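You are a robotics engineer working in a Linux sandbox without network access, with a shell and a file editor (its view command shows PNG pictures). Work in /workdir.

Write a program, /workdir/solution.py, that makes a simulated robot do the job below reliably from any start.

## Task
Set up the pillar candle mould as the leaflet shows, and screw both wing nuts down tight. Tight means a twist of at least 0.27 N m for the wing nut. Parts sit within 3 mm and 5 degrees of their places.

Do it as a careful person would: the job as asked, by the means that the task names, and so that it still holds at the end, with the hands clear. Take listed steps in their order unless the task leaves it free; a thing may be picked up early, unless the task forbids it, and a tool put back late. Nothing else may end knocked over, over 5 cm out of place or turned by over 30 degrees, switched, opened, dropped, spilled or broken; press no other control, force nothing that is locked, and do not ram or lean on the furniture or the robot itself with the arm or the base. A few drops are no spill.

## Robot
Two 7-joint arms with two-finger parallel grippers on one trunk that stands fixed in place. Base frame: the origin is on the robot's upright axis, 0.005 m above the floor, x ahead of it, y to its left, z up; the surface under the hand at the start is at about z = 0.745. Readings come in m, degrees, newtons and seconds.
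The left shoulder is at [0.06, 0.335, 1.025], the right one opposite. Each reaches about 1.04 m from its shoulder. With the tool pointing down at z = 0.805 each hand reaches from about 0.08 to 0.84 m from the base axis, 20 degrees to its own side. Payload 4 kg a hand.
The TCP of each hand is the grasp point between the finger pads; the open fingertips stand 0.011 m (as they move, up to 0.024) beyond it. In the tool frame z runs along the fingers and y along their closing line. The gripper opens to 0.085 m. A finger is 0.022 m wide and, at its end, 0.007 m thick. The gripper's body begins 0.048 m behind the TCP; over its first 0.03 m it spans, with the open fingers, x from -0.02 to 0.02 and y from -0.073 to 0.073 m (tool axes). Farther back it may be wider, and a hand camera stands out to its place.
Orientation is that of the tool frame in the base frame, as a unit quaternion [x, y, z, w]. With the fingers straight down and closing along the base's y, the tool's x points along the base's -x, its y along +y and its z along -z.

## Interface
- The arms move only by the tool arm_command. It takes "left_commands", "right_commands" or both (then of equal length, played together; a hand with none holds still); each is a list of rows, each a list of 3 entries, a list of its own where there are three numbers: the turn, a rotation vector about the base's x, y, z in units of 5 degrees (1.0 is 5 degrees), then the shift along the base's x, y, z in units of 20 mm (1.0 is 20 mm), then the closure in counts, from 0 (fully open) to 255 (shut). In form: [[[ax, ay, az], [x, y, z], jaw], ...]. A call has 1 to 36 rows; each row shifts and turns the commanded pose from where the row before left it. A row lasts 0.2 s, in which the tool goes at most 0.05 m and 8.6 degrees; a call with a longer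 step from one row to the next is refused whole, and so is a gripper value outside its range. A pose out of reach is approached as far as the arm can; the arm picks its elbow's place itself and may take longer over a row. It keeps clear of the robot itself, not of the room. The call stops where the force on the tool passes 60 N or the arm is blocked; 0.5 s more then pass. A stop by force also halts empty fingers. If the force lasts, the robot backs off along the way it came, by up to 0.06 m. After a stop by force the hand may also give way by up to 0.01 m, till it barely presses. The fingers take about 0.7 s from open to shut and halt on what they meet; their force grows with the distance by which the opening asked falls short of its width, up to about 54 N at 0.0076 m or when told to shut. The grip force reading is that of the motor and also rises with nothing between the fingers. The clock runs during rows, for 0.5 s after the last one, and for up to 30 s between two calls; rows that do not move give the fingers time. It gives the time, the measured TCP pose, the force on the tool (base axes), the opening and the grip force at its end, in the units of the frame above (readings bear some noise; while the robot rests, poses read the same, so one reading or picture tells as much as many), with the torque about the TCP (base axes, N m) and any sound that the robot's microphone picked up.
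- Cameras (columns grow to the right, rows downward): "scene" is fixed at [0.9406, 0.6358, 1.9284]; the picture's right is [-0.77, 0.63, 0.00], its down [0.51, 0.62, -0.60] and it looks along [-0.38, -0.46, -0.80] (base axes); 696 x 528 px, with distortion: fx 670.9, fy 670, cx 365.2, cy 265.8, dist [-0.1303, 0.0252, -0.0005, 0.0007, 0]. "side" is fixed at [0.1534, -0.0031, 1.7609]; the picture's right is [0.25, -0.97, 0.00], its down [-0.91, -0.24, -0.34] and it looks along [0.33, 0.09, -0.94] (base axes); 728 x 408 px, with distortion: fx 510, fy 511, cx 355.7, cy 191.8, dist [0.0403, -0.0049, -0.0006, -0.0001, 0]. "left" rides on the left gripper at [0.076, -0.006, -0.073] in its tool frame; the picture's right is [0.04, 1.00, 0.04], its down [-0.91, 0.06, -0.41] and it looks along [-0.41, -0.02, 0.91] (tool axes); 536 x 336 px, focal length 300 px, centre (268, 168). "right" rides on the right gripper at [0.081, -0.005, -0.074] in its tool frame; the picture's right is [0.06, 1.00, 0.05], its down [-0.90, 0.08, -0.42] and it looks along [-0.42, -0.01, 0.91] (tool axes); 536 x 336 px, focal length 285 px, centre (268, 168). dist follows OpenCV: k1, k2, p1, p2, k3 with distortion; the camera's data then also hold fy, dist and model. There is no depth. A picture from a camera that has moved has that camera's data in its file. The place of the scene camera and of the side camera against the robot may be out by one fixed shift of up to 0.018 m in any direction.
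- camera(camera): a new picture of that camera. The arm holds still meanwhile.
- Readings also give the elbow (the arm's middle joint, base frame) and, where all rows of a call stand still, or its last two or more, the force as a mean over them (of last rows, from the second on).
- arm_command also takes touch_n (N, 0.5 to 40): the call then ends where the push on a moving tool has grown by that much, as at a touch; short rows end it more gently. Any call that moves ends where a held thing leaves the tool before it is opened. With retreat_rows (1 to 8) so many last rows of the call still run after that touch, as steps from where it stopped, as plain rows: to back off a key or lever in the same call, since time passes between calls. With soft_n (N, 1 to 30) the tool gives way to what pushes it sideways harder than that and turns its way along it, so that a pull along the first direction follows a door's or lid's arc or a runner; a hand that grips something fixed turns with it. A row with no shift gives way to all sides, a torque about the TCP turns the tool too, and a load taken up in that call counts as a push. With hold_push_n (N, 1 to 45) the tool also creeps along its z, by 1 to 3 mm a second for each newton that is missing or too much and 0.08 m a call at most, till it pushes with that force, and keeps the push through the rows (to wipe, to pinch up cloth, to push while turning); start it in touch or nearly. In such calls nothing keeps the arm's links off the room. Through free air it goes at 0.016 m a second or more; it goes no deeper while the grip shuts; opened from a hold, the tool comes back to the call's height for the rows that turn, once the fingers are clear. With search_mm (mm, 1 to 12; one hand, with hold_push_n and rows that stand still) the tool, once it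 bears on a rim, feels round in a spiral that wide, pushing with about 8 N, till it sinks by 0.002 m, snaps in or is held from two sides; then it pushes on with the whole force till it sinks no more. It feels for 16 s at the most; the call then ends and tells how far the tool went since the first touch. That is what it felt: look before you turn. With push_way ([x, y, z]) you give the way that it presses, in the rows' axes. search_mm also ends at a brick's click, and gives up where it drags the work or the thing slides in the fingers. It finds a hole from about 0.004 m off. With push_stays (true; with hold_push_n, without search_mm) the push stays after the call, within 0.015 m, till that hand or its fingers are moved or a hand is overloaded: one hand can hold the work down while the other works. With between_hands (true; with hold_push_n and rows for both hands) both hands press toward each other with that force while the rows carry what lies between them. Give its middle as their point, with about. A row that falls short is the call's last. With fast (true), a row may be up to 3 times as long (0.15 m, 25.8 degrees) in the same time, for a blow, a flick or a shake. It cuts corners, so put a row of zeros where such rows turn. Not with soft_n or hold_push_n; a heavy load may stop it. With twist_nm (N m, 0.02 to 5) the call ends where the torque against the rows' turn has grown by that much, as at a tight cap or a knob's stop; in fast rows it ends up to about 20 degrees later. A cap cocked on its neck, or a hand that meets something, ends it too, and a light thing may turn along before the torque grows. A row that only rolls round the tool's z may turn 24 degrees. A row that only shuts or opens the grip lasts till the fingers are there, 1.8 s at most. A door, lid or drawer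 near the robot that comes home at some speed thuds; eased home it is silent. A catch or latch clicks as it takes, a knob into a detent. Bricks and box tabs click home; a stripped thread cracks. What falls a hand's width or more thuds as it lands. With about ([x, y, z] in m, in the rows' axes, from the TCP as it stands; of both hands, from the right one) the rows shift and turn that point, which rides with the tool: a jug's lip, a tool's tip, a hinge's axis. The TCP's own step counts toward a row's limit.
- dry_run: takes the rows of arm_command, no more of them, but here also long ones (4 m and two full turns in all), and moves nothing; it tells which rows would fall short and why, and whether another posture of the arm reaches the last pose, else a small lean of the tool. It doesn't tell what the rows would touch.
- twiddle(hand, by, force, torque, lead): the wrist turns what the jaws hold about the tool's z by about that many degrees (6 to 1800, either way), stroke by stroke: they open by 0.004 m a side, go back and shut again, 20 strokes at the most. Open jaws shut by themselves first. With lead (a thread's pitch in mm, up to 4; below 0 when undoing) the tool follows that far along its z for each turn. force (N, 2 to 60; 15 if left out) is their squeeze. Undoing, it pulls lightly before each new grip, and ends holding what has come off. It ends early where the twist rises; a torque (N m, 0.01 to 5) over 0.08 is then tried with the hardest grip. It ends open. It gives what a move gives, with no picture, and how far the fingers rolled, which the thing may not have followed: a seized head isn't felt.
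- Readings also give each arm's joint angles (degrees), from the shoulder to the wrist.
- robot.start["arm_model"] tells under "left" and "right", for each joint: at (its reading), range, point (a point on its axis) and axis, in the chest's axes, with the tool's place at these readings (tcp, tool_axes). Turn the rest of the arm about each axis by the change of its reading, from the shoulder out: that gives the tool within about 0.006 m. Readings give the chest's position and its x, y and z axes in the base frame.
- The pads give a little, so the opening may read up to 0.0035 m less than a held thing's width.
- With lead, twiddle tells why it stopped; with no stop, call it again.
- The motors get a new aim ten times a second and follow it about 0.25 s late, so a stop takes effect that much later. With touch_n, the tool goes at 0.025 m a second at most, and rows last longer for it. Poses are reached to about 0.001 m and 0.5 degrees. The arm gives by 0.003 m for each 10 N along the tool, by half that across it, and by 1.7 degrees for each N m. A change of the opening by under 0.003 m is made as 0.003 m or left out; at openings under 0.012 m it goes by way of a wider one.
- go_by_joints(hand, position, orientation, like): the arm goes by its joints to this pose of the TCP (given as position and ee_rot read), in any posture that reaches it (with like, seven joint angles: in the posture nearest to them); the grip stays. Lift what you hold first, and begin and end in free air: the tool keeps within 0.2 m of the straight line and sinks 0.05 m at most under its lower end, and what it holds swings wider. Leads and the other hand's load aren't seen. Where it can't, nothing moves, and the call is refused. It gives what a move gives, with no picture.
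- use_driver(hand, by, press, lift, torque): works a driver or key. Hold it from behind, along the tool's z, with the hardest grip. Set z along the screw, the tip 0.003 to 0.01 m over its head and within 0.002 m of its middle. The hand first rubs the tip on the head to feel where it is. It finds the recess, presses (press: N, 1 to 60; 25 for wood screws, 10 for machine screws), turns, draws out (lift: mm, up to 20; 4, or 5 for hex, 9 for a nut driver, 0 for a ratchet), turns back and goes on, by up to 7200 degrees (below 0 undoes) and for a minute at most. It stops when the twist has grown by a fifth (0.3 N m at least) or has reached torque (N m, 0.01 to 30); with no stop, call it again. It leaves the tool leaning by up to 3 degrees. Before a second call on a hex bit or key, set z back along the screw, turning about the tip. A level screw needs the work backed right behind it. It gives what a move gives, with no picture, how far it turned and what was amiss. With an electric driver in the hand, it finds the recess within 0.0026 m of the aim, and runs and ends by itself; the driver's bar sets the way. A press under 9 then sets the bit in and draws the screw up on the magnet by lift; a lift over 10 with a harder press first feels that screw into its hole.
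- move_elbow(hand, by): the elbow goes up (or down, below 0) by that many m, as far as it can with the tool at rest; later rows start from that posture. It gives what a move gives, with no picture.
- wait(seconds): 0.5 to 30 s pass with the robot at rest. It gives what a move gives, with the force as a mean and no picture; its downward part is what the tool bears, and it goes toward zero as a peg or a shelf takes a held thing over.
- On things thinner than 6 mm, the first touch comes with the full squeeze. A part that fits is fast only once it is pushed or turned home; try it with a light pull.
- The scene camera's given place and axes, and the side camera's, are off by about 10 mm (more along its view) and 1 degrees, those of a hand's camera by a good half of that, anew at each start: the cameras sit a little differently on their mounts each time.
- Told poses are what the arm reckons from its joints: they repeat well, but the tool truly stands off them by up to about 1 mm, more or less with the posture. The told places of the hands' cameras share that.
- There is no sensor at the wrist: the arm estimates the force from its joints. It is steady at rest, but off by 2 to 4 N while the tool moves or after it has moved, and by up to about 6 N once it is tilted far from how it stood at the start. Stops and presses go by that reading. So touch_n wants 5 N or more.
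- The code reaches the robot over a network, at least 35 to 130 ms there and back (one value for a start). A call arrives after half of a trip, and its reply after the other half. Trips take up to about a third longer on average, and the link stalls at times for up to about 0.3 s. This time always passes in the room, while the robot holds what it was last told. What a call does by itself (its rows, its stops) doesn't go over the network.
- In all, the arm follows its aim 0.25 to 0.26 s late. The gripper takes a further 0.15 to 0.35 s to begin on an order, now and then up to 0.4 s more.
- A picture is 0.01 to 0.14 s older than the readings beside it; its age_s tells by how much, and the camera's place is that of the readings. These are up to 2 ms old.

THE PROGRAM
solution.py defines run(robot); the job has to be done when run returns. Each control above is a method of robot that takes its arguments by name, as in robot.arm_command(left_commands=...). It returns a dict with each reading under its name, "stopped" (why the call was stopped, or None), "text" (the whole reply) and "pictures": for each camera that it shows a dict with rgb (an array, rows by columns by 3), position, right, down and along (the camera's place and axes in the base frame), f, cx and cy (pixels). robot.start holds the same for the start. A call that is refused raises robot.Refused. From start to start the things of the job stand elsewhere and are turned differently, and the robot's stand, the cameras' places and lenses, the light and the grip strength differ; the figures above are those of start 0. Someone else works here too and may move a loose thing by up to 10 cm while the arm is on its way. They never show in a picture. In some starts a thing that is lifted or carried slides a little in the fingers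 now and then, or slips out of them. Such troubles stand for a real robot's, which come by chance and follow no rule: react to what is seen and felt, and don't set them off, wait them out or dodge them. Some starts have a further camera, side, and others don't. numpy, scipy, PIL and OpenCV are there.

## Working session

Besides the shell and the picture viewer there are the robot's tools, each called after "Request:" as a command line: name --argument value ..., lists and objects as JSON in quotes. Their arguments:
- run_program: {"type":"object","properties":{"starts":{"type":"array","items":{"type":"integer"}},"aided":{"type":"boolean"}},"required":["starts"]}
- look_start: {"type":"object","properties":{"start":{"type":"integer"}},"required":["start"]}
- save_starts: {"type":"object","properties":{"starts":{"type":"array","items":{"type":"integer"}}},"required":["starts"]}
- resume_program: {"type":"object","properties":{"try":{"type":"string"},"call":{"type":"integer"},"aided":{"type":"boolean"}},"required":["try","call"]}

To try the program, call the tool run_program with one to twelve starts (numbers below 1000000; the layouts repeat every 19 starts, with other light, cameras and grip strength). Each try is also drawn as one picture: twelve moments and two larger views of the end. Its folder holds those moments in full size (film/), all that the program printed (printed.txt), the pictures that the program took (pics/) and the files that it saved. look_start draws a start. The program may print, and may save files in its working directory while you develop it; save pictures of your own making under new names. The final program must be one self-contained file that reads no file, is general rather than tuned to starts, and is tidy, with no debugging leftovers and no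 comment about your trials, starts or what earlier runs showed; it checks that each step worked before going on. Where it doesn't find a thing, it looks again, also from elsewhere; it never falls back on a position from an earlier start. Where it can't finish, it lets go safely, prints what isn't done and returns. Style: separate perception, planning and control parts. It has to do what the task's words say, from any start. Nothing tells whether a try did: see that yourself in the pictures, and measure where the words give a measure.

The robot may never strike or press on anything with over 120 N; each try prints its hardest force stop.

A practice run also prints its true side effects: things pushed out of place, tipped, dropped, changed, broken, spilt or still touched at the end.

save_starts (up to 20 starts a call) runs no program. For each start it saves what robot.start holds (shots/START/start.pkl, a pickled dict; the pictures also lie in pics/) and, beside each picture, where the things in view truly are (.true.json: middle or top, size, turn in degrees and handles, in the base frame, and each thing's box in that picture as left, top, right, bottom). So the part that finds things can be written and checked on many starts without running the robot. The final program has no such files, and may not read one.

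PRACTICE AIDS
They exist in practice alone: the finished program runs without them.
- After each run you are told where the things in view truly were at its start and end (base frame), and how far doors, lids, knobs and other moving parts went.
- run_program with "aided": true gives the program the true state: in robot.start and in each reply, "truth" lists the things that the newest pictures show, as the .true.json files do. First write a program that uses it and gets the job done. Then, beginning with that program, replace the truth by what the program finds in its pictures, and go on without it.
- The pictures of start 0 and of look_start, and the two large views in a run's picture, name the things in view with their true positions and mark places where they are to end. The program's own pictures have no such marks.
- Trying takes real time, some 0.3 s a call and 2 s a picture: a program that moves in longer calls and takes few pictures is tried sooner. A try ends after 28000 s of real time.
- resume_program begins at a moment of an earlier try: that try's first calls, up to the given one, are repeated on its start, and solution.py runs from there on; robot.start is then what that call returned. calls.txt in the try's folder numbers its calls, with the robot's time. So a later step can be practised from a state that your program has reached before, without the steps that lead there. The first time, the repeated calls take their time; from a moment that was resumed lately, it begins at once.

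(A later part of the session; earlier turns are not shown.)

```bash
cd /workdir && cat dev/src/d1_fit.py dev/src/e_kinematics.py
```

```text
# ======================================================================
# Perception: shapes are fitted to the edges in the hand cameras' pictures
# ======================================================================

class Belief:
    """A pose that pictures may correct, with the doubt about it in its own axes (mm, degrees)."""

    def __init__(self, pose, place=50.0, angle=50.0):
        self.pose, self.prior = pose.copy(), pose.copy()
        self.doubt = np.r_[np.broadcast_to(place, 3) * MM, np.radians(np.broadcast_to(angle, 3))]


@dataclass(eq=False)
class Body:
    """A thing at rest in the base frame, or in the frame of the hand that holds it."""
    kind: str
    shape: Shape
    belief: Belief
    holder: str = None

    @property
    def pose(self):
        return self.belief.pose

    @property
    def middle(self):
        return apply(self.pose, self.shape.middle)

    def at(self, pose, holder=None):
        return Body(self.kind, self.shape, Belief(pose), holder)


class View:
    """A picture of a hand's camera, with where both hands stood."""

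    def __init__(self, picture, side, mount, stances, widths):
        self.rgb, self.side, self.mount, self.stances = picture["rgb"], side, mount, dict(stances)
        self.focal, self.centre = picture["f"], np.array([picture["cx"], picture["cy"]]) - 0.5
        self.grippers = [Body("hand", gripper_shape(round(width / MM * 2) / 2), Belief(np.eye(4)), hand)
                         for hand, width in widths.items()]
        self.width = widths[side]

    @property
    def pose(self):
        return self.stances[self.side].pose @ self.mount.pose

    def pose_of(self, body):
        return self.stances[body.holder].pose @ body.pose if body.holder else body.pose

    def project(self, points):
        local = apply(inverse(self.pose), points)
        depth = np.maximum(local[..., 2], 1e-3)
        return local[..., :2] / depth[..., None] * self.focal + self.centre, depth

    def frames(self, pixels, margin=3):
        return ((pixels > margin) & (pixels < np.array(self.rgb.shape[1::-1]) - 1 - margin)).all(axis=-1)

    def shows(self, points, others=(), grippers=True):
        """Which points are in the picture and not behind the other bodies."""
        shown = self.frames(self.project(points)[0])
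        for other in list(others) + (self.grippers if grippers else []):
            local = inverse(self.pose_of(other))
            shown[shown] = ~other.shape.hides(apply(local, self.pose[:3, 3]), apply(local, points[shown]),
                                              (0.7 if other.kind == "hand" else 0.3) * MM)
        return shown

    def outline(self, body, others=()):
        """The body's edge points that show: places, pixels and the edges' normals in the picture."""
        pose = self.pose_of(body)
        points, tangents = body.shape.edges_from(apply(inverse(pose), self.pose[:3, 3]))
        points, tangents = apply(pose, points), tangents @ pose[:3, :3].T
        pixels, depth = self.project(points)
        along = self.project(points + tangents * 1e-4)[0] - pixels
        shown = np.linalg.norm(along, axis=1) * depth / self.focal > 0.3e-4
        shown &= self.shows(points, [o for o in others if o is not body], body.kind != "pads")
        return points[shown], pixels[shown], unit(along[shown]) @ np.array([[0, 1], [-1, 0]])

    def find_edges(self, pixels, normals, reach):
        """For each pixel the way along its normal to the likeliest edge, and that edge's clarity (0 to 1)."""
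        if not len(pixels):
            return np.zeros(0), np.zeros(0)
        steps = np.arange(-reach - 1.5, reach + 1.6, 0.5)
        places = pixels[:, None] + steps[:, None] * normals[:, None]
        sideways = (normals @ np.array([[0, 1.5], [-1.5, 0]]))[:, None]
        profile = sum(sample(smoothed(self), places + k * sideways) for k in (-1, 0, 1)) / 3
        slope = np.linalg.norm(profile[:, 4:] - profile[:, :-4], axis=2)
        before, here, after = slope[:, :-2], slope[:, 1:-1], slope[:, 2:]
        offsets = steps[3:-3] + 0.25 * (after - before) / np.maximum(2 * here - before - after, 1e-6)
        floor = 4 + 0.06 * profile.mean(axis=(1, 2))[:, None]
        clarity = np.where((here >= before) & (here > after), np.clip(1 - floor / (here + 1e-6), 0, 1), 0)
        merit = clarity * here ** 0.3 * np.exp(-1.5 * (steps[3:-3] / reach) ** 2)
        best = np.arange(len(pixels)), merit.argmax(axis=1)
        return np.where(clarity[best] > 0, offsets[best], 0), clarity[best]


@lru_cache(maxsize=12)
def smoothed(view):
    return cv2.GaussianBlur(view.rgb.astype(np.float32), (0, 0), 0.6)


def sample(image, pixels):
    return cv2.remap(image, pixels.astype(np.float32), None, cv2.INTER_LINEAR, borderMode=cv2.BORDER_REPLICATE)


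def fit(sightings, free, others=(), reaches=(8, 5, 3, 2, 2), sized=None):
    """Moves the free beliefs until the bodies' edges lie on those in the pictures.

    sightings are pairs of a view and a body. The body given as sized may also grow or
    shrink; the factor by which it did is returned.
    """
    column = {id(belief): 6 * i for i, belief in enumerate(free)}
    count, growth = 6 * len(free) + 1, 1.0
    for reach in reaches:
        rows, misses, weights = [], [], []
        for view, body in sightings:
            points, pixels, normals = view.outline(body, others)
            miss, clarity = view.find_edges(pixels, normals, reach)
            depth = view.project(points)[1]
            pull = np.c_[normals * view.focal, -((pixels - view.centre) * normals).sum(axis=1)]
            pull = pull / depth[:, None] @ view.pose[:3, :3].T
            links = [(view.stances[view.side], view.stances[view.side].pose, -1), (view.mount, view.pose, -1),
                     (body.belief, view.pose_of(body), 1)]
            if body.holder:
                links.append((view.stances[body.holder], view.stances[body.holder].pose, 1))
            row = np.zeros((len(points), count))
            for belief, pose, sign in links:
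                if id(belief) in column:
                    at = column[id(belief)]
                    row[:, at:at + 3] += sign * pull @ pose[:3, :3]
                    row[:, at + 3:at + 6] += sign * np.cross(points - pose[:3, 3], pull) @ pose[:3, :3]
            if body is sized:
                row[:, -1] = ((points - body.pose[:3, 3]) * pull).sum(axis=1)
            rows.append(row)
            misses.append(miss)
            weights.append(clarity * min(1.0, 120 / (len(points) + 1)))
        rows, misses, weights = np.vstack(rows), np.concatenate(misses), np.concatenate(weights)
        stiffness = np.concatenate([belief.doubt for belief in free] + [[0.05]]) ** -2
        drift = np.concatenate([twist_of(inverse(belief.prior) @ belief.pose) for belief in free] + [[0]])
        change = np.zeros(count)
        for spread in np.geomspace(reach, max(0.5, reach / 5), 5):
            trust = weights / (1 + ((misses - rows @ change) / spread) ** 2) ** 1.5
            change = np.linalg.solve((rows.T * trust) @ rows + np.diag(stiffness),
                                     (rows.T * trust) @ misses - stiffness * drift)
        for i, belief in enumerate(free):
            belief.pose = belief.pose @ nudge(change[6 * i:6 * i + 6])
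        if sized:
            sized.shape = sized.shape.scaled(1 + change[-1])
            growth *= 1 + change[-1]
    return growth


def agreement(views, body, others=()):
    """The share of the body's visible edges that the pictures bear out."""
    found = total = 0.0
    for view in views:
        _, pixels, normals = view.outline(body, others)
        miss, clarity = view.find_edges(pixels, normals, 3)
        found += (np.minimum(1, 2 * clarity) * np.exp(-0.5 * miss ** 2)).sum()
        total += len(miss)
    return found / (total + 10)


class Kinematics:
    """Closed-form kinematics of one arm, with the elbow up and the wrist unflipped."""

    TWISTS = np.arange(-125.0, 50.0, 10.0)

    def __init__(self, model, chest):
        points = np.array(model["point"] + [model["tcp"]])
        axes = unit(np.array(model["axis"]))
        tool = np.array(model["tool_axes"]).T
        for i, at in enumerate(model["at"]):
            back = turn(axes[i], -at)[:3, :3]
            points[i + 1:] = (points[i + 1:] - points[i]) @ back.T + points[i]
            axes[i + 1:] = axes[i + 1:] @ back.T
            tool = back @ tool
        self.signs = np.sign(axes.sum(axis=1))
        self.tool = np.round(tool)
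        self.shoulder = np.r_[points[0, :2], points[1, 2]] + chest
        self.outward = np.sign(self.shoulder[1])
        self.offsets = points[2, 1] - points[0, 1], points[5, 1] - points[2, 1]
        self.upper, self.fore, self.hand = np.diff(points[[1, 3, 5, 7], 2])
        self.limits = np.array(model["range"]) + [3, -3]
        self.limits[3, 0], self.limits[5, 0] = 14, 12

    def forward(self, joints):
        """The tool's pose and the elbow's place."""
        a = np.asarray(joints) * self.signs
        elbow = (shift(self.shoulder) @ turn(Z, a[0]) @ turn(Y, a[1]) @ shift(Y * self.offsets[0])
                 @ turn(Z, a[2]) @ shift(Y * self.offsets[1] + Z * self.upper))
        tool = (elbow @ turn(Y, a[3]) @ shift(Z * self.fore) @ turn(Z, a[4]) @ turn(Y, a[5])
                @ turn(Z, a[6]) @ pose_of(self.tool, Z * self.hand))
        return tool, elbow[:3, 3]

    def postures(self, tools):
        """Joints, discomfort (infinite out of reach) and elbow for each pose and upper-arm twist."""
        tools = np.asarray(tools)
        a, b = self.offsets
        wrist = (tools[:, :3, 3] - tools[:, :3, 2] * self.hand - self.shoulder)[:, None]
        t3 = np.broadcast_to(np.radians(self.TWISTS) * self.signs[2], (len(tools), len(self.TWISTS)))
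        s3, c3 = np.sin(t3), np.cos(t3)
        rest = (wrist ** 2).sum(-1) - a * a - b * b - self.upper ** 2 - self.fore ** 2 - 2 * a * b * c3
        cos_part, sin_part = 2 * self.upper * self.fore, 2 * a * self.fore * s3
        with np.errstate(invalid="ignore"):
            t4 = np.arctan2(sin_part, cos_part) + np.arccos(rest / np.hypot(cos_part, sin_part))
            out = self.fore * np.sin(t4)
            vx, vy, vz = out * c3 - b * s3, a + out * s3 + b * c3, self.upper + self.fore * np.cos(t4)
            t2 = np.arccos(wrist[..., 2] / np.hypot(vx, vz)) - np.arctan2(vx, vz)
            t1 = np.arctan2(wrist[..., 1], wrist[..., 0]) - np.arctan2(vy, vx * np.cos(t2) + vz * np.sin(t2))
            upper = self._turns(2, t1) @ self._turns(1, t2) @ self._turns(2, t3)
            m = np.swapaxes(upper @ self._turns(1, t4), -1, -2) @ (tools[:, None, :3, :3] @ self.tool.T)
            t5, t7 = np.arctan2(m[..., 1, 2], m[..., 0, 2]), np.arctan2(m[..., 2, 1], -m[..., 2, 0])
            t6 = np.arccos(np.clip(m[..., 2, 2], -1, 1))
            joints = np.degrees(np.stack([t1, t2, t3, t4, t5, t6, t7], -1)) * self.signs
            margins = np.minimum(joints - self.limits[:, 0], self.limits[:, 1] - joints)
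            elbow = upper[..., 2] * self.upper
            side = unit(np.cross(Z, wrist))
            swivel = np.degrees(np.arctan2((elbow * side).sum(-1),
                                           (elbow * np.cross(unit(wrist), side)).sum(-1)))
            discomfort = (((swivel * self.outward - 20) / 45) ** 2
                          + 2 * (np.clip(1 - margins / 20, 0, 1) ** 2).sum(-1))
            discomfort = np.where(margins.min(-1) > 0, discomfort, np.inf)
        return joints, discomfort, elbow + self.shoulder

    @staticmethod
    def _turns(axis, angles):
        i, j = (axis + 1) % 3, (axis + 2) % 3
        m = np.zeros(angles.shape + (3, 3))
        m[..., axis, axis] = 1
        m[..., i, i] = m[..., j, j] = np.cos(angles)
        m[..., j, i] = np.sin(angles)
        m[..., i, j] = -m[..., j, i]
        return m

    def solve(self, tools):
        """The easiest posture for each pose: joints, discomfort and elbow."""
        joints, discomfort, elbow = self.postures(tools)
        best = np.arange(len(joints)), discomfort.argmin(axis=1)
        return joints[best], discomfort[best], elbow[best]
```

```bash
cd /workdir && cat dev/gather.py dev/lib0.py dev/dims.py dev/dims.json dev/truth.py dev/ortho.py dev/mont.py
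```

```text
import pickle,time
np.set_printoptions(precision=2,suppress=True,linewidth=200)
class A:
    def __init__(s,robot,side):
        s.robot,s.side=robot,side; s.read(robot.start); s.jaw=0
        c=robot.start['pictures'][side]
        s.mount=inverse(s.T)@pose_of(Rotation.from_matrix(np.c_[c['right'],c['down'],c['along']]).as_matrix(),c['position'])
        s.k=Kinematics(robot.start['arm_model'][side],np.array(robot.start['chest position']))
    def read(s,r):
        s.last=r; s.T=pose_of(Rotation.from_quat(r[s.side+'_ee_rot']).as_matrix(),r[s.side+'_position'])
        s.f=np.array(r[s.side+'_ft_force']); s.t=np.array(r[s.side+'_ft_torque']); s.w=r[s.side+'_width']; s.q=np.array(r[s.side+'_joint angles'])
    def send(s,rows,**k):
        r=s.robot.arm_command(**{s.side+'_commands':rows},**k); s.read(r); return r
    def go(s,T,step=0.04,ang=8,**k):
        d=T[:3,3]-s.T[:3,3]; w=Rotation.from_matrix(T[:3,:3]@s.T[:3,:3].T).as_rotvec(degrees=True)
        n=max(1,int(np.ceil(max(np.linalg.norm(d)/step,np.linalg.norm(w)/ang))))
        rows=[[list(w/n/5),list(d/n/0.02),s.jaw]]*n
        for i in range(0,n,36):
            r=s.send(rows[i:i+36],**k)
            if r['stopped']: print('STOP',r['stopped']);break
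        return r
    def err(s,T):
        e=twist_of(inverse(T)@s.T); return np.r_[e[:3]*1000,np.degrees(e[3:])]
    def jump(s,T):
        q,c,e=s.k.postures([T]); c=c+abs(q-s.q).max(-1)/200+np.where(e[...,1]>0.39,np.inf,0); c[np.isnan(c)]=np.inf
        if not np.isfinite(c.min()): return False
        q=q[:,c.argmin()]; t=s.last['clock']; q0=s.q; w0=time.time()
        try: r=s.robot.go_by_joints(hand=s.side,position=list(T[:3,3]),orientation=list(Rotation.from_matrix(T[:3,:3]).as_quat()),like=list(q[0]))
        except s.robot.Refused as e: print('REFUSED',e); return False
        s.read(r); print('jump',s.err(T),'dq',s.q-q[0],'max',abs(q0-s.q).max().round(),'dt',round(r['clock']-t,1),r['stopped'],'wall',round(time.time()-w0,1)); return True
    def grip(s,j):
        s.jaw=j; s.send([[[0,0,0],[0,0,0],j]]*2); print('jaw',j,s.w,s.last[s.side+'_grip_force'])
    def eye(s,target,az,el,dist):
        a=heading(az)*np.cos(np.radians(el))-Z*np.sin(np.radians(el)); r=heading(az+90)
        return pose_of(np.c_[r,np.cross(a,r),a],target-a*dist)@turn(X,-5)@inverse(s.mount)
    def shoot(s,tag):
        r=s.robot.camera(camera=s.side)
        LOG.append(dict(tag=tag,side=s.side,pic=r['pictures'][s.side],reply={k:v for k,v in s.last.items() if k!='pictures'},cam={k:v for k,v in r.items() if k!='pictures'}))
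LOG=[]
def run(robot):
    L,R=A(robot,'left'),A(robot,'right')
    T=robot.start['truth']
    g=lambda n:[np.array(t['centre']) for t in T if t['name']==n]
    D=turn(Y,180)
    park=lambda a:a.jump(shift([0.32,0.3,1.1] if a is L else [0.32,-0.45,1.1])@turn(Z,25 if a is L else -45)@D)
    park(L);park(R)
    w0=time.time()
    b=g('mould base')[0]
    def tour(a,c,tag,dist,els,azs,low):
        for az in azs:
            for el in els:
                P=a.eye(c,az,el,dist)
                while P[2,3]<low: P=P@shift(-Z*0.005)
                hi=shift(Z*max(0,1.0-P[2,3]))@P
                if not np.isfinite(a.k.solve([P,hi])[1]).all(): continue
                if apply(P,a.mount[:3,3])[0]>b[0]+0.16 or apply(P,a.mount[:3,3])[1]>b[1]+0.55 or apply(P,-Z*0.31)[1]>b[1]+0.55 or apply(P,-Z*0.31)[0]>b[0]+0.16: continue
                a.go(shift(Z*max(0,1.0-a.T[2,3]))@a.T)
                if a.jump(hi):
                    a.go(P); a.shoot(tag)
        a.go(shift(Z*max(0,1.0-a.T[2,3]))@a.T)
    for a in (L,R):
        tour(a,b,'base',0.19,[55,85],[-100,-45,0,50,110],0.92)
        P=shift([0.4,0,1.0])@D; a.jump(P)
        for i in range(6):
            a.go(P); print('settle',a.err(P),a.f)
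        for j in (0,40,80,120,160,200,220,230,255,0):
            a.grip(j)
            if j in (0,80,120,160,200,255): a.shoot('finger')
        park(a)
    for c in g('mould half'): tour(L,c,'half',0.18,[45,85],[-80,0,80],0.905)
    tour(L,g('wick pin')[0],'pin',0.18,[45,70],[-60,0,60],0.915)
    park(L)
    tour(R,g('clamp band')[0],'band',0.13,[55,85],[-60,0,60],0.82)
    tour(R,g('top bar')[0],'bar',0.14,[55,80],[-30,0,30],0.82)
    for c in g('wing nut'): tour(R,c,'nut',0.115,[55,88],[-100,-45,0,50,110],0.805)
    P=shift([0.45,-0.05,0.98])@D
    for yaw,j in ((0,0),(90,0),(90,140),(180,140),(135,255)):
        R.jump(P@turn(Z,-yaw)); R.grip(j)
        L.jump(L.eye(P[:3,3]+Z*0.1,-70,5,0.33)); L.shoot('hand')
    print('wall',time.time()-w0)
    pickle.dump(dict(log=LOG,start=robot.start),open('log.pkl','wb'))
import numpy as np, cv2, json, pickle, time
from scipy.spatial.transform import Rotation as Rot
def unit(v):
    v=np.asarray(v,float); return v/np.linalg.norm(v)
def rz(a): return Rot.from_euler('z',a,degrees=True).as_matrix()
def rax(ax,a): return Rot.from_rotvec(unit(ax)*np.radians(a)).as_matrix()
DOWN=np.diag([-1.,1,-1])
class Arm:
    def __init__(s,robot,side):
        s.robot,s.side=robot,side; s.read(robot.start); s.jaw=0
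        c=robot.start['pictures'].get(side) or robot.camera(camera=side)['pictures'][side]
        s.cR=s.R.T@np.c_[c['right'],c['down'],c['along']]; s.cp=s.R.T@(c['position']-s.p)
    def read(s,r):
        s.last=r; s.p=np.array(r[s.side+'_position']); s.R=Rot.from_quat(r[s.side+'_ee_rot']).as_matrix()
        s.f=np.array(r[s.side+'_ft_force']); s.t=np.array(r[s.side+'_ft_torque']); s.w=r[s.side+'_width']
    def rows(s,p,R,step=0.04,ang=8):
        d=np.asarray(p)-s.p; w=Rot.from_matrix(R@s.R.T).as_rotvec(degrees=True)
        n=max(1,int(np.ceil(max(np.linalg.norm(d)/step,np.linalg.norm(w)/ang))))
        return [[list(w/n/5),list(d/n/0.02),s.jaw] for _ in range(n)]
    def send(s,rows,**k):
        r=s.robot.arm_command(**{s.side+'_commands':rows},**k); s.read(r); return r
    def go(s,p,R=None,step=0.04,ang=8,**k):
        R=s.R if R is None else R
        rows=s.rows(p,R,step,ang)
        for i in range(0,len(rows),36):
            r=s.send(rows[i:i+36],**k)
            if r['stopped']: print('STOP',r['stopped']);break
        print(s.side,'go err',np.round((s.p-p)*1000,1),np.round(Rot.from_matrix(R@s.R.T).as_rotvec(degrees=True),2),'f',s.f,'j',r[s.side+'_joint angles'],'t',r['clock'],list(r['pictures']))
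        return r
    def look(s,target,az,el,dist,shoot=True):
        """camera looks along azimuth az, el degrees below the horizon"""
        a=np.array([np.cos(np.radians(az))*np.cos(np.radians(el)),np.sin(np.radians(az))*np.cos(np.radians(el)),-np.sin(np.radians(el))])
        right=np.array([-np.sin(np.radians(az)),np.cos(np.radians(az)),0]); down=np.cross(a,right)
        R=Rot.from_matrix(np.c_[right,down,a]@s.cR.T).as_matrix(); p=np.asarray(target)-a*dist-R@s.cp
        s.go(p,R)
        if shoot: return s.robot.camera(camera=s.side)
import sys,pickle,json,os
sys.path.insert(0,'/workdir/dev')
for f in ('a_geometry','b_shape','d1_fit'): exec(open(f'/workdir/dev/src/{f}.py').read())
from mont import mont
np.set_printoptions(precision=2,suppress=True,linewidth=200)
D=dict(base=dict(L=170,W=96,t=10,fx=66,fy=72,ix=47,iy=53,jx=46,jy=52,fh=17,rr=21.7,px=63,hr=10,hh=14,pr=7.5,ph=111,sr=3.9,sh=129.5,tr=3,th=131),
 half=dict(x=22,y=50,h=100,c=1.2,ch=96,r=19,lx=28,lz=45,lz0=42,bx=22),
 pin=dict(r=21,t=2,pr=2,ph=114,h=118,tr=1),
 band=dict(x=51,y=57,h=22,ix=45,iy=51),
 pads=dict(x=11,z0=-26.5,z1=11,cz=2,cx=2,y0=42.5,y1=50),
 bar=dict(x=152,y=20,h=10,px=63,r=5.5,r0=3.7),
 nut=dict(r0=8,r1=6.6,h=11,b0=4.3,b1=4.2,t=3,x0=6.3,z0=11,x1=10.7,z1=19.9,x2=16.2,z2=22,x3=19.5,z3=19.4,x4=19.3,z4=13.2,x5=13.7,z5=5.5,x6=7.4,z6=3.6))
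if os.path.exists('/workdir/dev/dims.json'):
    for k,v in json.load(open('/workdir/dev/dims.json')).items(): D[k].update(v)
class N:
    def __init__(s,d): s.__dict__.update(d)
def build(kind,d):
    d=N(d)
    if kind=='base':
        s=Shape(3.07).prism(*block(d.L,d.W,(0,d.t)))
        for k in (-1,1):
            s.solid(*block(sorted((k*d.ix/2,k*d.fx/2)),d.fy,(d.t,d.fh))).solid(*block(d.fx,sorted((k*d.iy/2,k*d.fy/2)),(d.t,d.fh)))
            s.solid(ring(d.hr,d.t,12)+X*k*d.px,ring(d.hr,d.hh,12)+X*k*d.px)
            s.rod(k*d.px,(d.pr,d.pr),(d.hh,d.ph)).circle(k*d.px,d.pr,d.ph).rod(k*d.px,(d.sr,d.sr),(d.ph,d.sh)).circle(k*d.px,d.tr,d.th)
        s.loop(oblong(d.fx,d.fy,d.fh)).loop(oblong(d.fx,d.fy,d.t)).loop(oblong(d.ix,d.iy,d.fh)).loop(oblong(d.jx,d.jy,d.t)).circle(0,d.rr,d.t)
    if kind=='half':
        s=Shape(3.07)
        arc=np.array([heading(a)*d.r for a in np.linspace(-90,90,13)])
        def rim(x,y,z): return np.array([[0,-y/2,z],[x,-y/2,z],[x,y/2,z],[0,y/2,z]])
        for a,b in zip(arc[:-1],arc[1:]):
            q=np.array([a,[d.x-d.c,a[1],0],[d.x-d.c,b[1],0],b]); s.solid(q,q+Z*d.h)
        for k in(-1,1):
            s.solid(*block((0,d.x),sorted((k*d.r,k*d.y/2)),(0,d.ch))).solid(*block((0,d.x-d.c),sorted((k*d.r,k*(d.y/2-d.c))),(0,d.h)))
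        s.solid(*block((d.r,d.x),d.y,(0,d.ch))).solid(oblong((d.r,d.bx),d.y,0),oblong((d.r,d.lx),d.y,d.lz))
        for r in (rim(d.x-d.c,d.y-2*d.c,d.h),rim(d.x,d.y,d.ch),rim(d.bx,d.y,0),arc,arc+Z*d.h): s.lines(r[:-1],r[1:])
        s.loop(oblong((d.x,d.lx),d.y,d.lz))
        for k in(-1,1):
            y=k*d.y/2; s.lines([[0,y,0],[0,k*d.r,0],[d.x,y,d.lz],[d.bx,y,0]],[[0,y,d.ch],[0,k*d.r,d.h],[d.x,y,d.ch],[d.lx,y,d.lz]])
    if kind=='pin':
        s=Shape(2.07).rod(0,(d.r,d.r),(0,d.t)).circle(0,d.r,d.t).rod(0,(d.pr,d.pr),(d.t,d.ph)).rod(0,(d.pr,d.tr),(d.ph,d.h)).circle(0,d.tr,d.h)
    if kind=='band':
        s=Shape(3.07)
        for k in (-1,1):
            s.solid(*block(sorted((k*d.ix/2,k*d.x/2)),d.y,(0,d.h))).solid(*block(d.x,sorted((k*d.iy/2,k*d.y/2)),(0,d.h)))
        for z in (0,d.h): s.loop(oblong(d.x,d.y,z)).loop(oblong(d.ix,d.iy,z))
        s.lines(*block(d.x,d.y,(0,d.h)))
    if kind=='bar':
        s=Shape(3.07).prism(*block(d.x,d.y,(0,d.h))).circle(0,d.r0,d.h).circle(d.px,d.r,d.h).circle(-d.px,d.r,d.h)
    if kind=='nut':
        s=Shape(1.37).rod(0,(d.r0,d.r1),(0,d.h)).circle(0,d.r0,0).circle(0,d.r1,d.h).circle(0,d.b0,0).circle(0,d.b1,d.h)
        for k in(-1,1):
            w=np.array([[k*getattr(d,f'x{i}'),0,getattr(d,f'z{i}')] for i in range(7)]); s.prism(w-Y*d.t/2,w+Y*d.t/2)
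    if kind=='pads':
        s=Shape(1.57)
        for k in(-1,1):
            o=np.array([[-d.x,0,d.z0],[-d.x,0,d.z1-d.cz],[-d.x+d.cx,0,d.z1],[d.x-d.cx,0,d.z1],[d.x,0,d.z1-d.cz],[d.x,0,d.z0]])
            a,b=o+Y*k*d.y0,o+Y*k*d.y1
            s.solid(a,b).lines(a[:-1],a[1:]).lines(b[3:5],b[4:6]).lines(a[[3,5]],b[[3,5]])
    return s
def tipof(w): return 11+np.sqrt(57.15**2-(w/2-5)**2)-43.1
@lru_cache(None)
def gripper_shape(w):
    s=Shape(5); t=tipof(w)
    for k in(-1,1):
        s.solid(*block(23,sorted((k*w/2,k*(w/2+8))),(t-38,t+.5)))
        s.solid(oblong(40,sorted((k*5,k*66)),-78),oblong(30,sorted((k*(w/2+1),k*(w/2+32))),t-38))
    return s
def told(l):
    r=l['reply'];c=l['pic']
    T=pose_of(Rotation.from_quat(r[l['side']+'_ee_rot']).as_matrix(),r[l['side']+'_position'])
    C=pose_of(Rotation.from_matrix(np.c_[c['right'],c['down'],c['along']]).as_matrix(),c['position'])
    return T,C
def load(path):
    d=pickle.load(open(path,'rb')); mounts={}; views=[]
    for h in('left','right'):
        M=np.array([inverse(told(l)[0])@told(l)[1] for l in d['log'] if l['side']==h])
        mounts[h]=Belief(pose_of(Rotation.from_matrix(M[:,:3,:3]).mean().as_matrix(),M[:,:3,3].mean(0)),5,0.7)
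    for l in d['log']:
        h=l['side']; v=View(l['pic'],h,mounts[h],{h:Belief(told(l)[1]@inverse(mounts[h].prior),0.4,0.06)},{h:l['reply'][h+'_width']}); v.tag=l['tag']; v.log=l; views.append(v)
    return d,mounts,views
def draw(v,bodies,k=3,pad=20,size=None):
    px=[v.outline(b)[1] for b in bodies]; P=np.vstack(px)
    if not len(P): return np.zeros((10,10,3),'u1')
    lo=np.maximum(P.min(0)-pad,0).astype(int); hi=np.minimum(P.max(0)+pad,[535,335]).astype(int)
    if size: k=size/(hi-lo).max()
    im=cv2.resize(np.ascontiguousarray(v.rgb[lo[1]:hi[1],lo[0]:hi[0],::-1]),None,fx=k,fy=k,interpolation=cv2.INTER_CUBIC)
    for p in (P-lo+0.5)*k-0.5: cv2.circle(im,(int(p[0]*16),int(p[1]*16)),14,(0,255,0),-1,cv2.LINE_AA,4)
    return im
NAME={'base':'mould base','half':'mould half','pin':'wick pin','band':'clamp band','bar':'top bar','nut':'wing nut'}
def fitdims(kind,sets,fixed=(),reach=3):
    """sets: list of (views, body, scale)"""
    keys=[k for k in D[kind] if k not in fixed]; n=len(keys); rows=[];ms=[];ws=[]
    S0=build(kind,D[kind]); S=[build(kind,{**D[kind],k:D[kind][k]+1e-4}) for k in keys]
    for j,(views,b,sc) in enumerate(sets):
        for v in views:
            P,px,nr=v.outline(b); 
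            if not len(P): continue
            m,c=v.find_edges(px,nr,reach); row=np.zeros((len(P),n+6*len(sets)))
            for i,s in enumerate(S):
                q=v.outline(Body(kind,s.scaled(sc),b.belief))[1]; dd,ix=cKDTree(q).query(px)
                row[:,i]=np.where(dd<3e-3,((q[ix]-px)*nr).sum(1)/1e-4,0)
            for i in range(6):
                e=np.zeros(6); e[i]=1e-6; row[:,n+6*j+i]=((v.project(apply(b.pose@nudge(e)@inverse(b.pose),P))[0]-px)*nr).sum(1)/1e-6
            rows.append(row);ms.append(m);ws.append(c)
    R,m,w=np.vstack(rows),np.concatenate(ms),np.concatenate(ws); x=np.zeros(R.shape[1])
    st=np.r_[np.full(n,10.),np.concatenate([b.belief.doubt**-2 for _,b,_ in sets])]
    for sp in np.geomspace(reach,max(.6,reach/4),5):
        t=w/(1+((m-R@x)/sp)**2)**1.5; x=np.linalg.solve((R.T*t)@R+np.diag(st),(R.T*t)@m)
    for i,k in enumerate(keys): D[kind][k]+=x[i]
    S0=build(kind,D[kind])
    for j,(views,b,sc) in enumerate(sets): b.shape=S0.scaled(sc); b.belief.pose=b.pose@nudge(x[n+6*j:n+6*j+6])
def show(kind): print(kind,{k:round(float(v),2) for k,v in D[kind].items()})
def calibrated(path):
    d,mounts,views=load(path); T=d['start']['truth']; t=[t for t in T if t['name']=='mould base'][0]; sc=t['size'][0]/0.170
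    b=Body('base',build('base',D['base']).scaled(sc),Belief(shift(t['centre'][:2]+[t['foot_top_z'][0]])@turn(Z,t['yaw']),50,[.05,.05,50]))
    V=[v for v in views if v.tag=='base']
    fit([(v,b) for v in V],list(mounts.values()),reaches=(16,12,8,5,3))
    free=list(mounts.values())+[b.belief]+[v.stances[v.side] for v in V]
    fit([(v,b) for v in V],free,reaches=(4,3,2))
    return N(dict(T=T,t=t,sc=sc,b=b,V=V,free=free,views=views,mounts=mounts))
{"base": {"L": 170, "W": 95.93337875652064, "t": 12, "fx": 80.4913603139782, "fy": 74.50031694013104, "ix": 60.50084499320359, "iy": 54.55447076413023, "jx": 57.34590537458381, "jy": 51.314170145074854, "fh": 19.8, "rr": 22.236570368869394, "px": 62.223181152068626, "hr": 10, "hh": 17, "pr": 7.435900609513915, "ph": 112.1, "sr": 3.9332853910148753, "sh": 130, "tr": 2.962778804755231, "th": 131.2}, "half": {"x": 22.05794981498955, "y": 50.10437384840839, "h": 99.57403003153625, "c": 1.274005968705274, "ch": 96.31579816605932, "r": 17.985713320589205, "lx": 28.288047719969615, "lz": 44.41699535909069, "lz0": 42, "bx": 27.88836686975887}, "pin": {"r": 21.131484412931698, "t": 3.114363857589293, "pr": 1.9211210923098596, "ph": 113.46131639947839, "h": 117.42424546561544, "tr": 0.6664330696826435}, "band": {"x": 51.506630208848144, "y": 57.34342543013549, "h": 20.54094886994754, "ix": 45.34138819649434, "iy": 51.169986366728445}, "pads": {"x": 10.97981185502045, "z0": -26.415726346909583, "z1": 11.114838896759418, "cz": 3.200529680267828, "cx": 2.6623149255812044, "y0": 42.79001018087146, "y1": 49.44053372159039}, "bar": {"x": 151.71705230558442, "y": 19.91512574700734, "h": 9.371086990304207, "px": 62.11403873983654, "r": 5.675940263740811, "r0": 3.864889466441002}, "nut": {"r0": 8.514405907639587, "r1": 6.982367052563994, "h": 11.094496079918287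, "b0": 5.007895550415628, "b1": 4.219397808127679, "t": 3.3827577107009286, "x0": 6.662386536962412, "z0": 12.013763842263387, "x1": 11.058686455591138, "z1": 19.976799105909734, "x2": 15.999779650484818, "z2": 21.87651710424485, "x3": 19.465616666154794, "z3": 19.078887261464164, "x4": 19.48007368286744, "z4": 13.2019383659153, "x5": 13.042133785719734, "z5": 4.033537670424354, "x6": 7.9378257059657455, "z6": 2.5345921117687227}}import json,pickle,glob,sys
def truth(s):
    th={}
    for f in sorted(glob.glob(f'/workdir/shots/{s}/pics/*.true.json')):
        for t in json.load(open(f))['things']:
            th[(t['name'],tuple(t['centre']))]=t
    return [th[k] for k in sorted(th)]
if __name__=='__main__':
  for s in sys.argv[1:]:
    print('--- start',s)
    for t in truth(s): print(' ',t['name'].ljust(18),t['centre'],t['size'],t['yaw'],t['tilt'],t['foot_top_z'])
import pickle,numpy as np,cv2,sys
sys.path.insert(0,'/workdir/dev')
def proj(c,P):
    X=(P-c['position'])@np.c_[c['right'],c['down'],c['along']]
    x=X[...,:2]/np.maximum(X[...,2:],1e-3); k=c.get('dist',np.zeros(5)); r2=(x**2).sum(-1,keepdims=True)
    x=x*np.where(r2<1.5,1+k[0]*r2+k[1]*r2**2,10)
    return x*[c['f'],c.get('fy',c['f'])]+[c['cx'],c['cy']]
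def ortho(c,z,res=0.004,xr=(0,1.3),yr=(-1.0,1.1)):
    xs=np.arange(xr[1],xr[0],-res);ys=np.arange(yr[1],yr[0],-res)
    P=np.stack(np.broadcast_arrays(xs[:,None],ys[None],z),-1); uv=proj(c,P).astype('f4')
    return cv2.remap(c['rgb'][...,::-1],uv[...,0],uv[...,1],cv2.INTER_LINEAR)
if __name__=='__main__':
  from truth import truth
  from mont import mont
  ims=[]
  for s,k in [(8,'side'),(11,'scene'),(22,'scene'),(13,'scene'),(28,'scene'),(24,'side'),(23,'scene'),(35,'side'),(17,'side')]:
    d=pickle.load(open(f'shots/{s}/start.pkl','rb')); z=[t for t in truth(s) if t['name']=='mould base'][0]['foot_top_z'][0]
    im=ortho(d['pictures'][k],z)
    for y in np.arange(-1,1.1,.2): u=int((1.1-y)/.004); cv2.line(im,(u,0),(u,400),(0,255,255) if abs(y)<.01 else (90,90,90)); cv2.putText(im,f'{y:.1f}',(u-10,320),0,.35,(0,255,255))
    for x in np.arange(0.2,1.3,.2): v=int((1.3-x)/.004); cv2.line(im,(0,v),(600,v),(90,90,90)); cv2.putText(im,f'{x:.1f}',(0,v),0,.35,(0,255,255))
    ims.append(im)
  mont(ims,'view/a.png',3,1.15)
import sys,cv2,numpy as np
def mont(files,out,cols=2,scale=1.0,label=True):
    ims=[]
    for f in files:
        im=cv2.imread(f) if isinstance(f,str) else f
        im=cv2.resize(im,None,fx=scale,fy=scale,interpolation=cv2.INTER_CUBIC if scale>1 else cv2.INTER_AREA)
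        if label and isinstance(f,str): cv2.putText(im,f[-38:],(4,14),0,0.45,(0,255,255),1)
        ims.append(im)
    h=max(i.shape[0] for i in ims);w=max(i.shape[1] for i in ims)
    rows=(len(ims)+cols-1)//cols
    M=np.zeros((rows*h,cols*w,3),np.uint8)
    for k,i in enumerate(ims):
        M[k//cols*h:k//cols*h+i.shape[0],k%cols*w:k%cols*w+i.shape[1]]=i
    cv2.imwrite(out,M)
if __name__=='__main__':
    mont(sys.argv[4:],sys.argv[1],int(sys.argv[2]),float(sys.argv[3]))
```

```bash
cd /workdir && python dev/truth.py 0 1 2 && cat shots/0/pics/000_scene.true.json | head -80; cat runs/006_start23/printed.txt | head -40; head -20 runs/006_start23/calls.txt
```

```text
--- start 0
  clamp band         [0.49, -0.258, 0.767] [0.049, 0.054, 0.021] 121.0 0 [0.756, 0.777]
  mould base         [0.547, -0.068, 0.808] [0.162, 0.092, 0.125] 105.0 0 [0.745, 0.87]
  mould clamp board  [0.612, -0.299, 0.755] [0.25, 0.278, 0.02] -88.0 0 [0.745, 0.765]
  mould half         [0.492, 0.377, 0.804] [0.027, 0.048, 0.096] 47.0 0 [0.756, 0.852]
  mould half         [0.557, 0.354, 0.804] [0.027, 0.048, 0.096] -4.0 0 [0.756, 0.852]
  mould half board   [0.59, 0.278, 0.751] [0.263, 0.261, 0.011] -94.0 0 [0.745, 0.756]
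  top bar            [0.698, -0.285, 0.77] [0.145, 0.019, 0.01] 48.0 0 [0.765, 0.774]
  wick pin           [0.474, 0.194, 0.813] [0.04, 0.04, 0.113] -152.0 0 [0.756, 0.869]
  wing nut           [0.535, -0.188, 0.763] [0.037, 0.015, 0.021] -172.0 97 [0.754, 0.772]
  wing nut           [0.627, -0.182, 0.762] [0.037, 0.015, 0.021] 124.0 123 [0.748, 0.776]
--- start 1
  clamp band         [0.376, -0.263, 0.773] [0.05, 0.055, 0.021] -147.0 0 [0.762, 0.783]
  mould base         [0.517, -0.042, 0.814] [0.166, 0.093, 0.128] -172.0 0 [0.751, 0.878]
  mould clamp board  [0.49, -0.358, 0.76] [0.266, 0.3, 0.02] -85.0 0 [0.751, 0.77]
  mould half         [0.42, 0.143, 0.81] [0.027, 0.049, 0.097] 108.0 0 [0.761, 0.858]
  mould half         [0.646, 0.2, 0.81] [0.027, 0.049, 0.097] 118.0 0 [0.761, 0.858]
  mould half board   [0.551, 0.225, 0.756] [0.243, 0.278, 0.01] -107.0 0 [0.751, 0.761]
  mould leaflet      [0.782, -0.105, 0.883] [0.42, 0.193, 0.265] -96.0 0 [0.751, 1.016]
  top bar            [0.575, -0.351, 0.775] [0.148, 0.019, 0.01] -85.0 0 [0.77, 0.78]
  wick pin           [0.644, 0.299, 0.818] [0.041, 0.041, 0.115] 12.0 0 [0.761, 0.876]
  wing nut           [0.444, -0.384, 0.768] [0.038, 0.016, 0.021] -98.0 97 [0.759, 0.778]
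  wing nut           [0.5, -0.446, 0.768] [0.038, 0.016, 0.021] 140.0 97 [0.759, 0.778]
--- start 2
  clamp band         [0.446, -0.133, 0.77] [0.049, 0.055, 0.021] 146.0 0 [0.759, 0.78]
  mould base         [0.551, 0.136, 0.812] [0.165, 0.093, 0.127] -145.0 0 [0.748, 0.875]
  mould clamp board  [0.546, -0.139, 0.758] [0.279, 0.284, 0.018] -90.0 0 [0.748, 0.767]
  mould half         [0.392, 0.373, 0.807] [0.027, 0.048, 0.097] 97.0 0 [0.759, 0.856]
  mould half         [0.542, 0.336, 0.807] [0.027, 0.048, 0.097] 140.0 0 [0.759, 0.856]
  mould half board   [0.48, 0.449, 0.753] [0.256, 0.266, 0.01] -84.0 0 [0.748, 0.759]
  mould leaflet      [0.783, 0.179, 0.881] [0.42, 0.193, 0.265] -83.0 0 [0.748, 1.014]
  top bar            [0.627, -0.139, 0.772] [0.147, 0.019, 0.01] -90.0 0 [0.767, 0.776]
  wick pin           [0.53, 0.468, 0.816] [0.041, 0.041, 0.114] 166.0 0 [0.759, 0.873]
  wing nut           [0.454, -0.25, 0.765] [0.038, 0.016, 0.021] -106.0 114 [0.753, 0.776]
  wing nut           [0.535, -0.253, 0.765] [0.038, 0.016, 0.021] 70.0 114 [0.753, 0.776]
{"time_s": 0.0, "things": [{"name": "mould base", "centre": [0.547, -0.068, 0.808], "size": [0.162, 0.092, 0.125], "yaw": 105.0, "tilt": 0, "foot_top_z": [0.745, 0.87], "box": [249, 252, 336, 335]}, {"name": "wick pin", "centre": [0.474, 0.194, 0.813], "size": [0.04, 0.04, 0.113], "yaw": -152.0, "tilt": 0, "foot_top_z": [0.756, 0.869], "box": [389, 334, 410, 372]}, {"name": "mould half", "centre": [0.492, 0.377, 0.804], "size": [0.027, 0.048, 0.096], "yaw": 47.0, "tilt": 0, "foot_top_z": [0.756, 0.852], "box": [444, 406, 477, 442]}, {"name": "mould half", "centre": [0.557, 0.354, 0.804], "size": [0.027, 0.048, 0.096], "yaw": -4.0, "tilt": 0, "foot_top_z": [0.756, 0.852], "box": [410, 413, 442, 460]}, {"name": "clamp band",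 "centre": [0.49, -0.258, 0.767], "size": [0.049, 0.054, 0.021], "yaw": 121.0, "tilt": 0, "foot_top_z": [0.756, 0.777], "box": [248, 216, 278, 245]}, {"name": "top bar", "centre": [0.698, -0.285, 0.77], "size": [0.145, 0.019, 0.01], "yaw": 48.0, "tilt": 0, "foot_top_z": [0.765, 0.774], "box": [167, 242, 190, 298]}, {"name": "wing nut", "centre": [0.535, -0.188, 0.763], "size": [0.037, 0.015, 0.021], "yaw": -172.0, "tilt": 97, "foot_top_z": [0.754, 0.772], "box": [258, 254, 274, 268]}, {"name": "wing nut", "centre": [0.627, -0.182, 0.762], "size": [0.037, 0.015, 0.021], "yaw": 124.0, "tilt": 123, "foot_top_z": [0.748, 0.776], "box": [222, 278, 239, 290]}, {"name": "mould clamp board", "centre": [0.612, -0.299, 0.755], "size": [0.25, 0.278, 0.02], "yaw": -88.0, "tilt": 0, "foot_top_z": [0.745, 0.765], "box": [130, 190, 292, 321]}, {"name": "mould half board", "centre": [0.59, 0.278, 0.751], "size": [0.263, 0.261, 0.011], "yaw": -94.0, "tilt": 0, "foot_top_z": [0.745, 0.756], "box": [287, 345, 482, 526]}]}jump [-0.04  0.31  0.2   0.16 -0.2  -0.18] dq [-0.44 -0.19 -0.3   0.18 -0.   -0.17 -0.06] max 30.0 dt 2.1 None wall 1.7
jump [ 0.42  0.14  0.1   0.21 -0.09  0.28] dq [ 2.88  2.86 -1.1   0.05  2.75  1.21 -4.34] max 287.0 dt 17.3 None wall 11.2
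jump [-0.31  0.11 -0.14 -0.01 -0.    0.3 ] dq [ 0.75 -0.14  1.3  -0.04 -0.83  0.11  0.89] max 271.0 dt 14.4 None wall 10.4
jump [ 0.2  -0.02 -0.14  0.05  0.22  0.17] dq [ 1.12 -0.11  2.7  -0.18 -1.73 -0.18  1.17] max 32.0 dt 2.4 None wall 1.8
jump [ 0.35 -0.02  0.04 -0.09  0.14  0.05] dq [-0.44 -0.05 -0.7  -0.21  0.57  0.1  -0.45] max 57.0 dt 3.3 None wall 2.5
jump [-0.11 -0.12 -0.19  0.18  0.05 -0.05] dq [ 0.43 -0.27  1.   -0.07 -0.74 -0.24  0.55] max 274.0 dt 14.4 None wall 10.7
jump [ 0.01  0.25  0.34  0.08 -0.26 -0.25] dq [-0.35 -0.35 -1.3   0.8   0.92 -0.62 -0.59] max 46.0 dt 2.9 None wall 2.0
jump [ 0.15 -0.53  0.25 -0.1  -0.01  0.22] dq [ 0.39  0.03  0.7  -0.23 -0.35  0.1   0.59] max 71.0 dt 4.3 None wall 3.1
jump [-0.24  0.43  0.05 -0.13 -0.34 -0.13] dq [-0.26  0.1  -0.8  -0.17  0.83  0.19 -0.65] max 26.0 dt 2.2 None wall 1.5
jump [-0.21 -0.04  0.24  0.26  0.1  -0.05] dq [ 0.58 -0.31  1.4   0.41 -0.63 -0.48  0.43] max 75.0 dt 4.6 None wall 3.3
jump [-0.03  0.35 -0.1  -0.1  -0.24  0.08] dq [ 0.7  -0.21  1.   -0.18 -0.59  0.27  0.49] max 44.0 dt 3.0 None wall 2.3
jump [ 0.   -0.6  -0.1   0.23  0.11 -0.  ] dq [-0.76  0.44 -1.3  -0.05  0.64  0.14 -0.62] max 86.0 dt 5.2 None wall 3.7
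settle [ 0.2   0.4  -0.3  -0.23 -0.34  0.  ] [-0.4  1.6  1.2]
settle [-0.2   0.5   0.3   0.23  0.11 -0.11] [-0.3  1.1  0.7]
settle [-0.1   0.2   0.1   0.23  0.11 -0.11] [-0.3  1.   0.7]
settle [ 0.    0.1   0.1  -0.46  0.11  0.  ] [-0.3  1.4  0.8]
settle [ 0.6  -0.5  -0.4  -0.23 -0.34  0.46] [-1.1  1.5  0.4]
settle [-0.3   0.5   0.8   0.23  0.11 -0.11] [-1.3  1.6  0.4]
jaw 0 0.0851 0.0
jaw 40 0.0723 0.1
jaw 80 0.0584 0.0
jaw 120 0.0451 0.1
jaw 160 0.0312 0.1
jaw 200 0.0184 0.1
jaw 220 0.0112 0.2
jaw 230 0.008 0.1
jaw 255 0.0 24.2
jaw 0 0.0848 0.0
jump [-0.4   0.15  0.3  -0.05  0.22 -0.07] dq [-2.54  0.11 -2.1  -0.12 -0.3   0.13  0.44] max 39.0 dt 2.7 None wall 2.0
jump [ 0.13  0.12 -0.66  0.01  0.03 -0.23] dq [ 0.19 -0.04  0.5  -0.19 -0.4   0.06  0.54] max 139.0 dt 6.9 None wall 5.1
jump [ 0.2  -0.5  -0.46  0.11  0.17  0.09] dq [ 0.06 -0.3   0.5   0.11 -0.61 -0.08  0.53] max 38.0 dt 2.7 None wall 2.3
jump [-0.29  0.09  0.28  0.13 -0.03  0.19] dq [ 0.47 -0.18  0.9  -0.11 -0.43 -0.15  0.21] max 33.0 dt 2.2 None wall 2.0
jump [ 0.36  0.36  0.1  -0.06  0.03 -0.01] dq [-0.16  0.1  -0.4  -0.08  0.21  0.11 -0.14] max 27.0 dt 2.1 None wall 1.6
jump [ 0.04  0.26 -0.02  0.06 -0.14 -0.28] dq [-0.65  0.22 -1.2   0.04  0.84  0.26 -0.35] max 24.0 dt 1.9 None wall 1.6
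jump [ 0.03 -0.35 -0.1   0.03 -0.01  0.03] dq [-0.4   0.06 -1.    0.14  0.8  -0.01 -0.38] max 43.0 dt 2.7 None wall 2.1
jump [ 0.38 -0.05 -0.31  0.31  0.02 -0.  ] dq [ 0.05 -0.72  0.7   0.28 -0.5  -0.53  0.25] max 50.0 dt 3.0 None wall 2.4
jump [-0.35 -0.06  0.11  0.16  0.11  0.16] dq [-0.16  0.12 -0.5  -0.24  0.45  0.2  -0.38] max 321.0 dt 16.8 None wall 12.0
jump [-0.29 -0.1   0.19 -0.02 -0.17  0.18] dq [ 1.49 -0.58  2.7   0.01 -1.75 -0.    1.34] max 59.0 dt 3.8 None wall 2.9
jump [-0.    0.05 -0.1   0.15  0.13  0.24] dq [ 1.67 -0.55  3.3   0.19 -1.77 -0.69  0.99] max 32.0 dt 2.2 None wall 1.7
jump [ 0.    0.3  -0.4  -0.11  0.11  0.34] dq [-0.6   0.31 -1.1  -0.12  0.53  0.33 -0.68] max 243.0 dt 12.9 None wall 9.7
1 2.1 s go_by_joints
2 17.3 s go_by_joints
3 18.1 s arm_command
4 32.5 s go_by_joints
5 33.5 s arm_command
6 33.5 s camera
7 34.5 s arm_command
8 36.9 s go_by_joints
9 37.9 s arm_command
10 38.0 s camera
11 38.9 s arm_command
12 42.2 s go_by_joints
13 43.2 s arm_command
14 43.3 s camera
15 44.3 s arm_command
16 58.7 s go_by_joints
17 59.7 s arm_command
18 59.8 s camera
19 60.7 s arm_command
20 63.6 s go_by_joints
```

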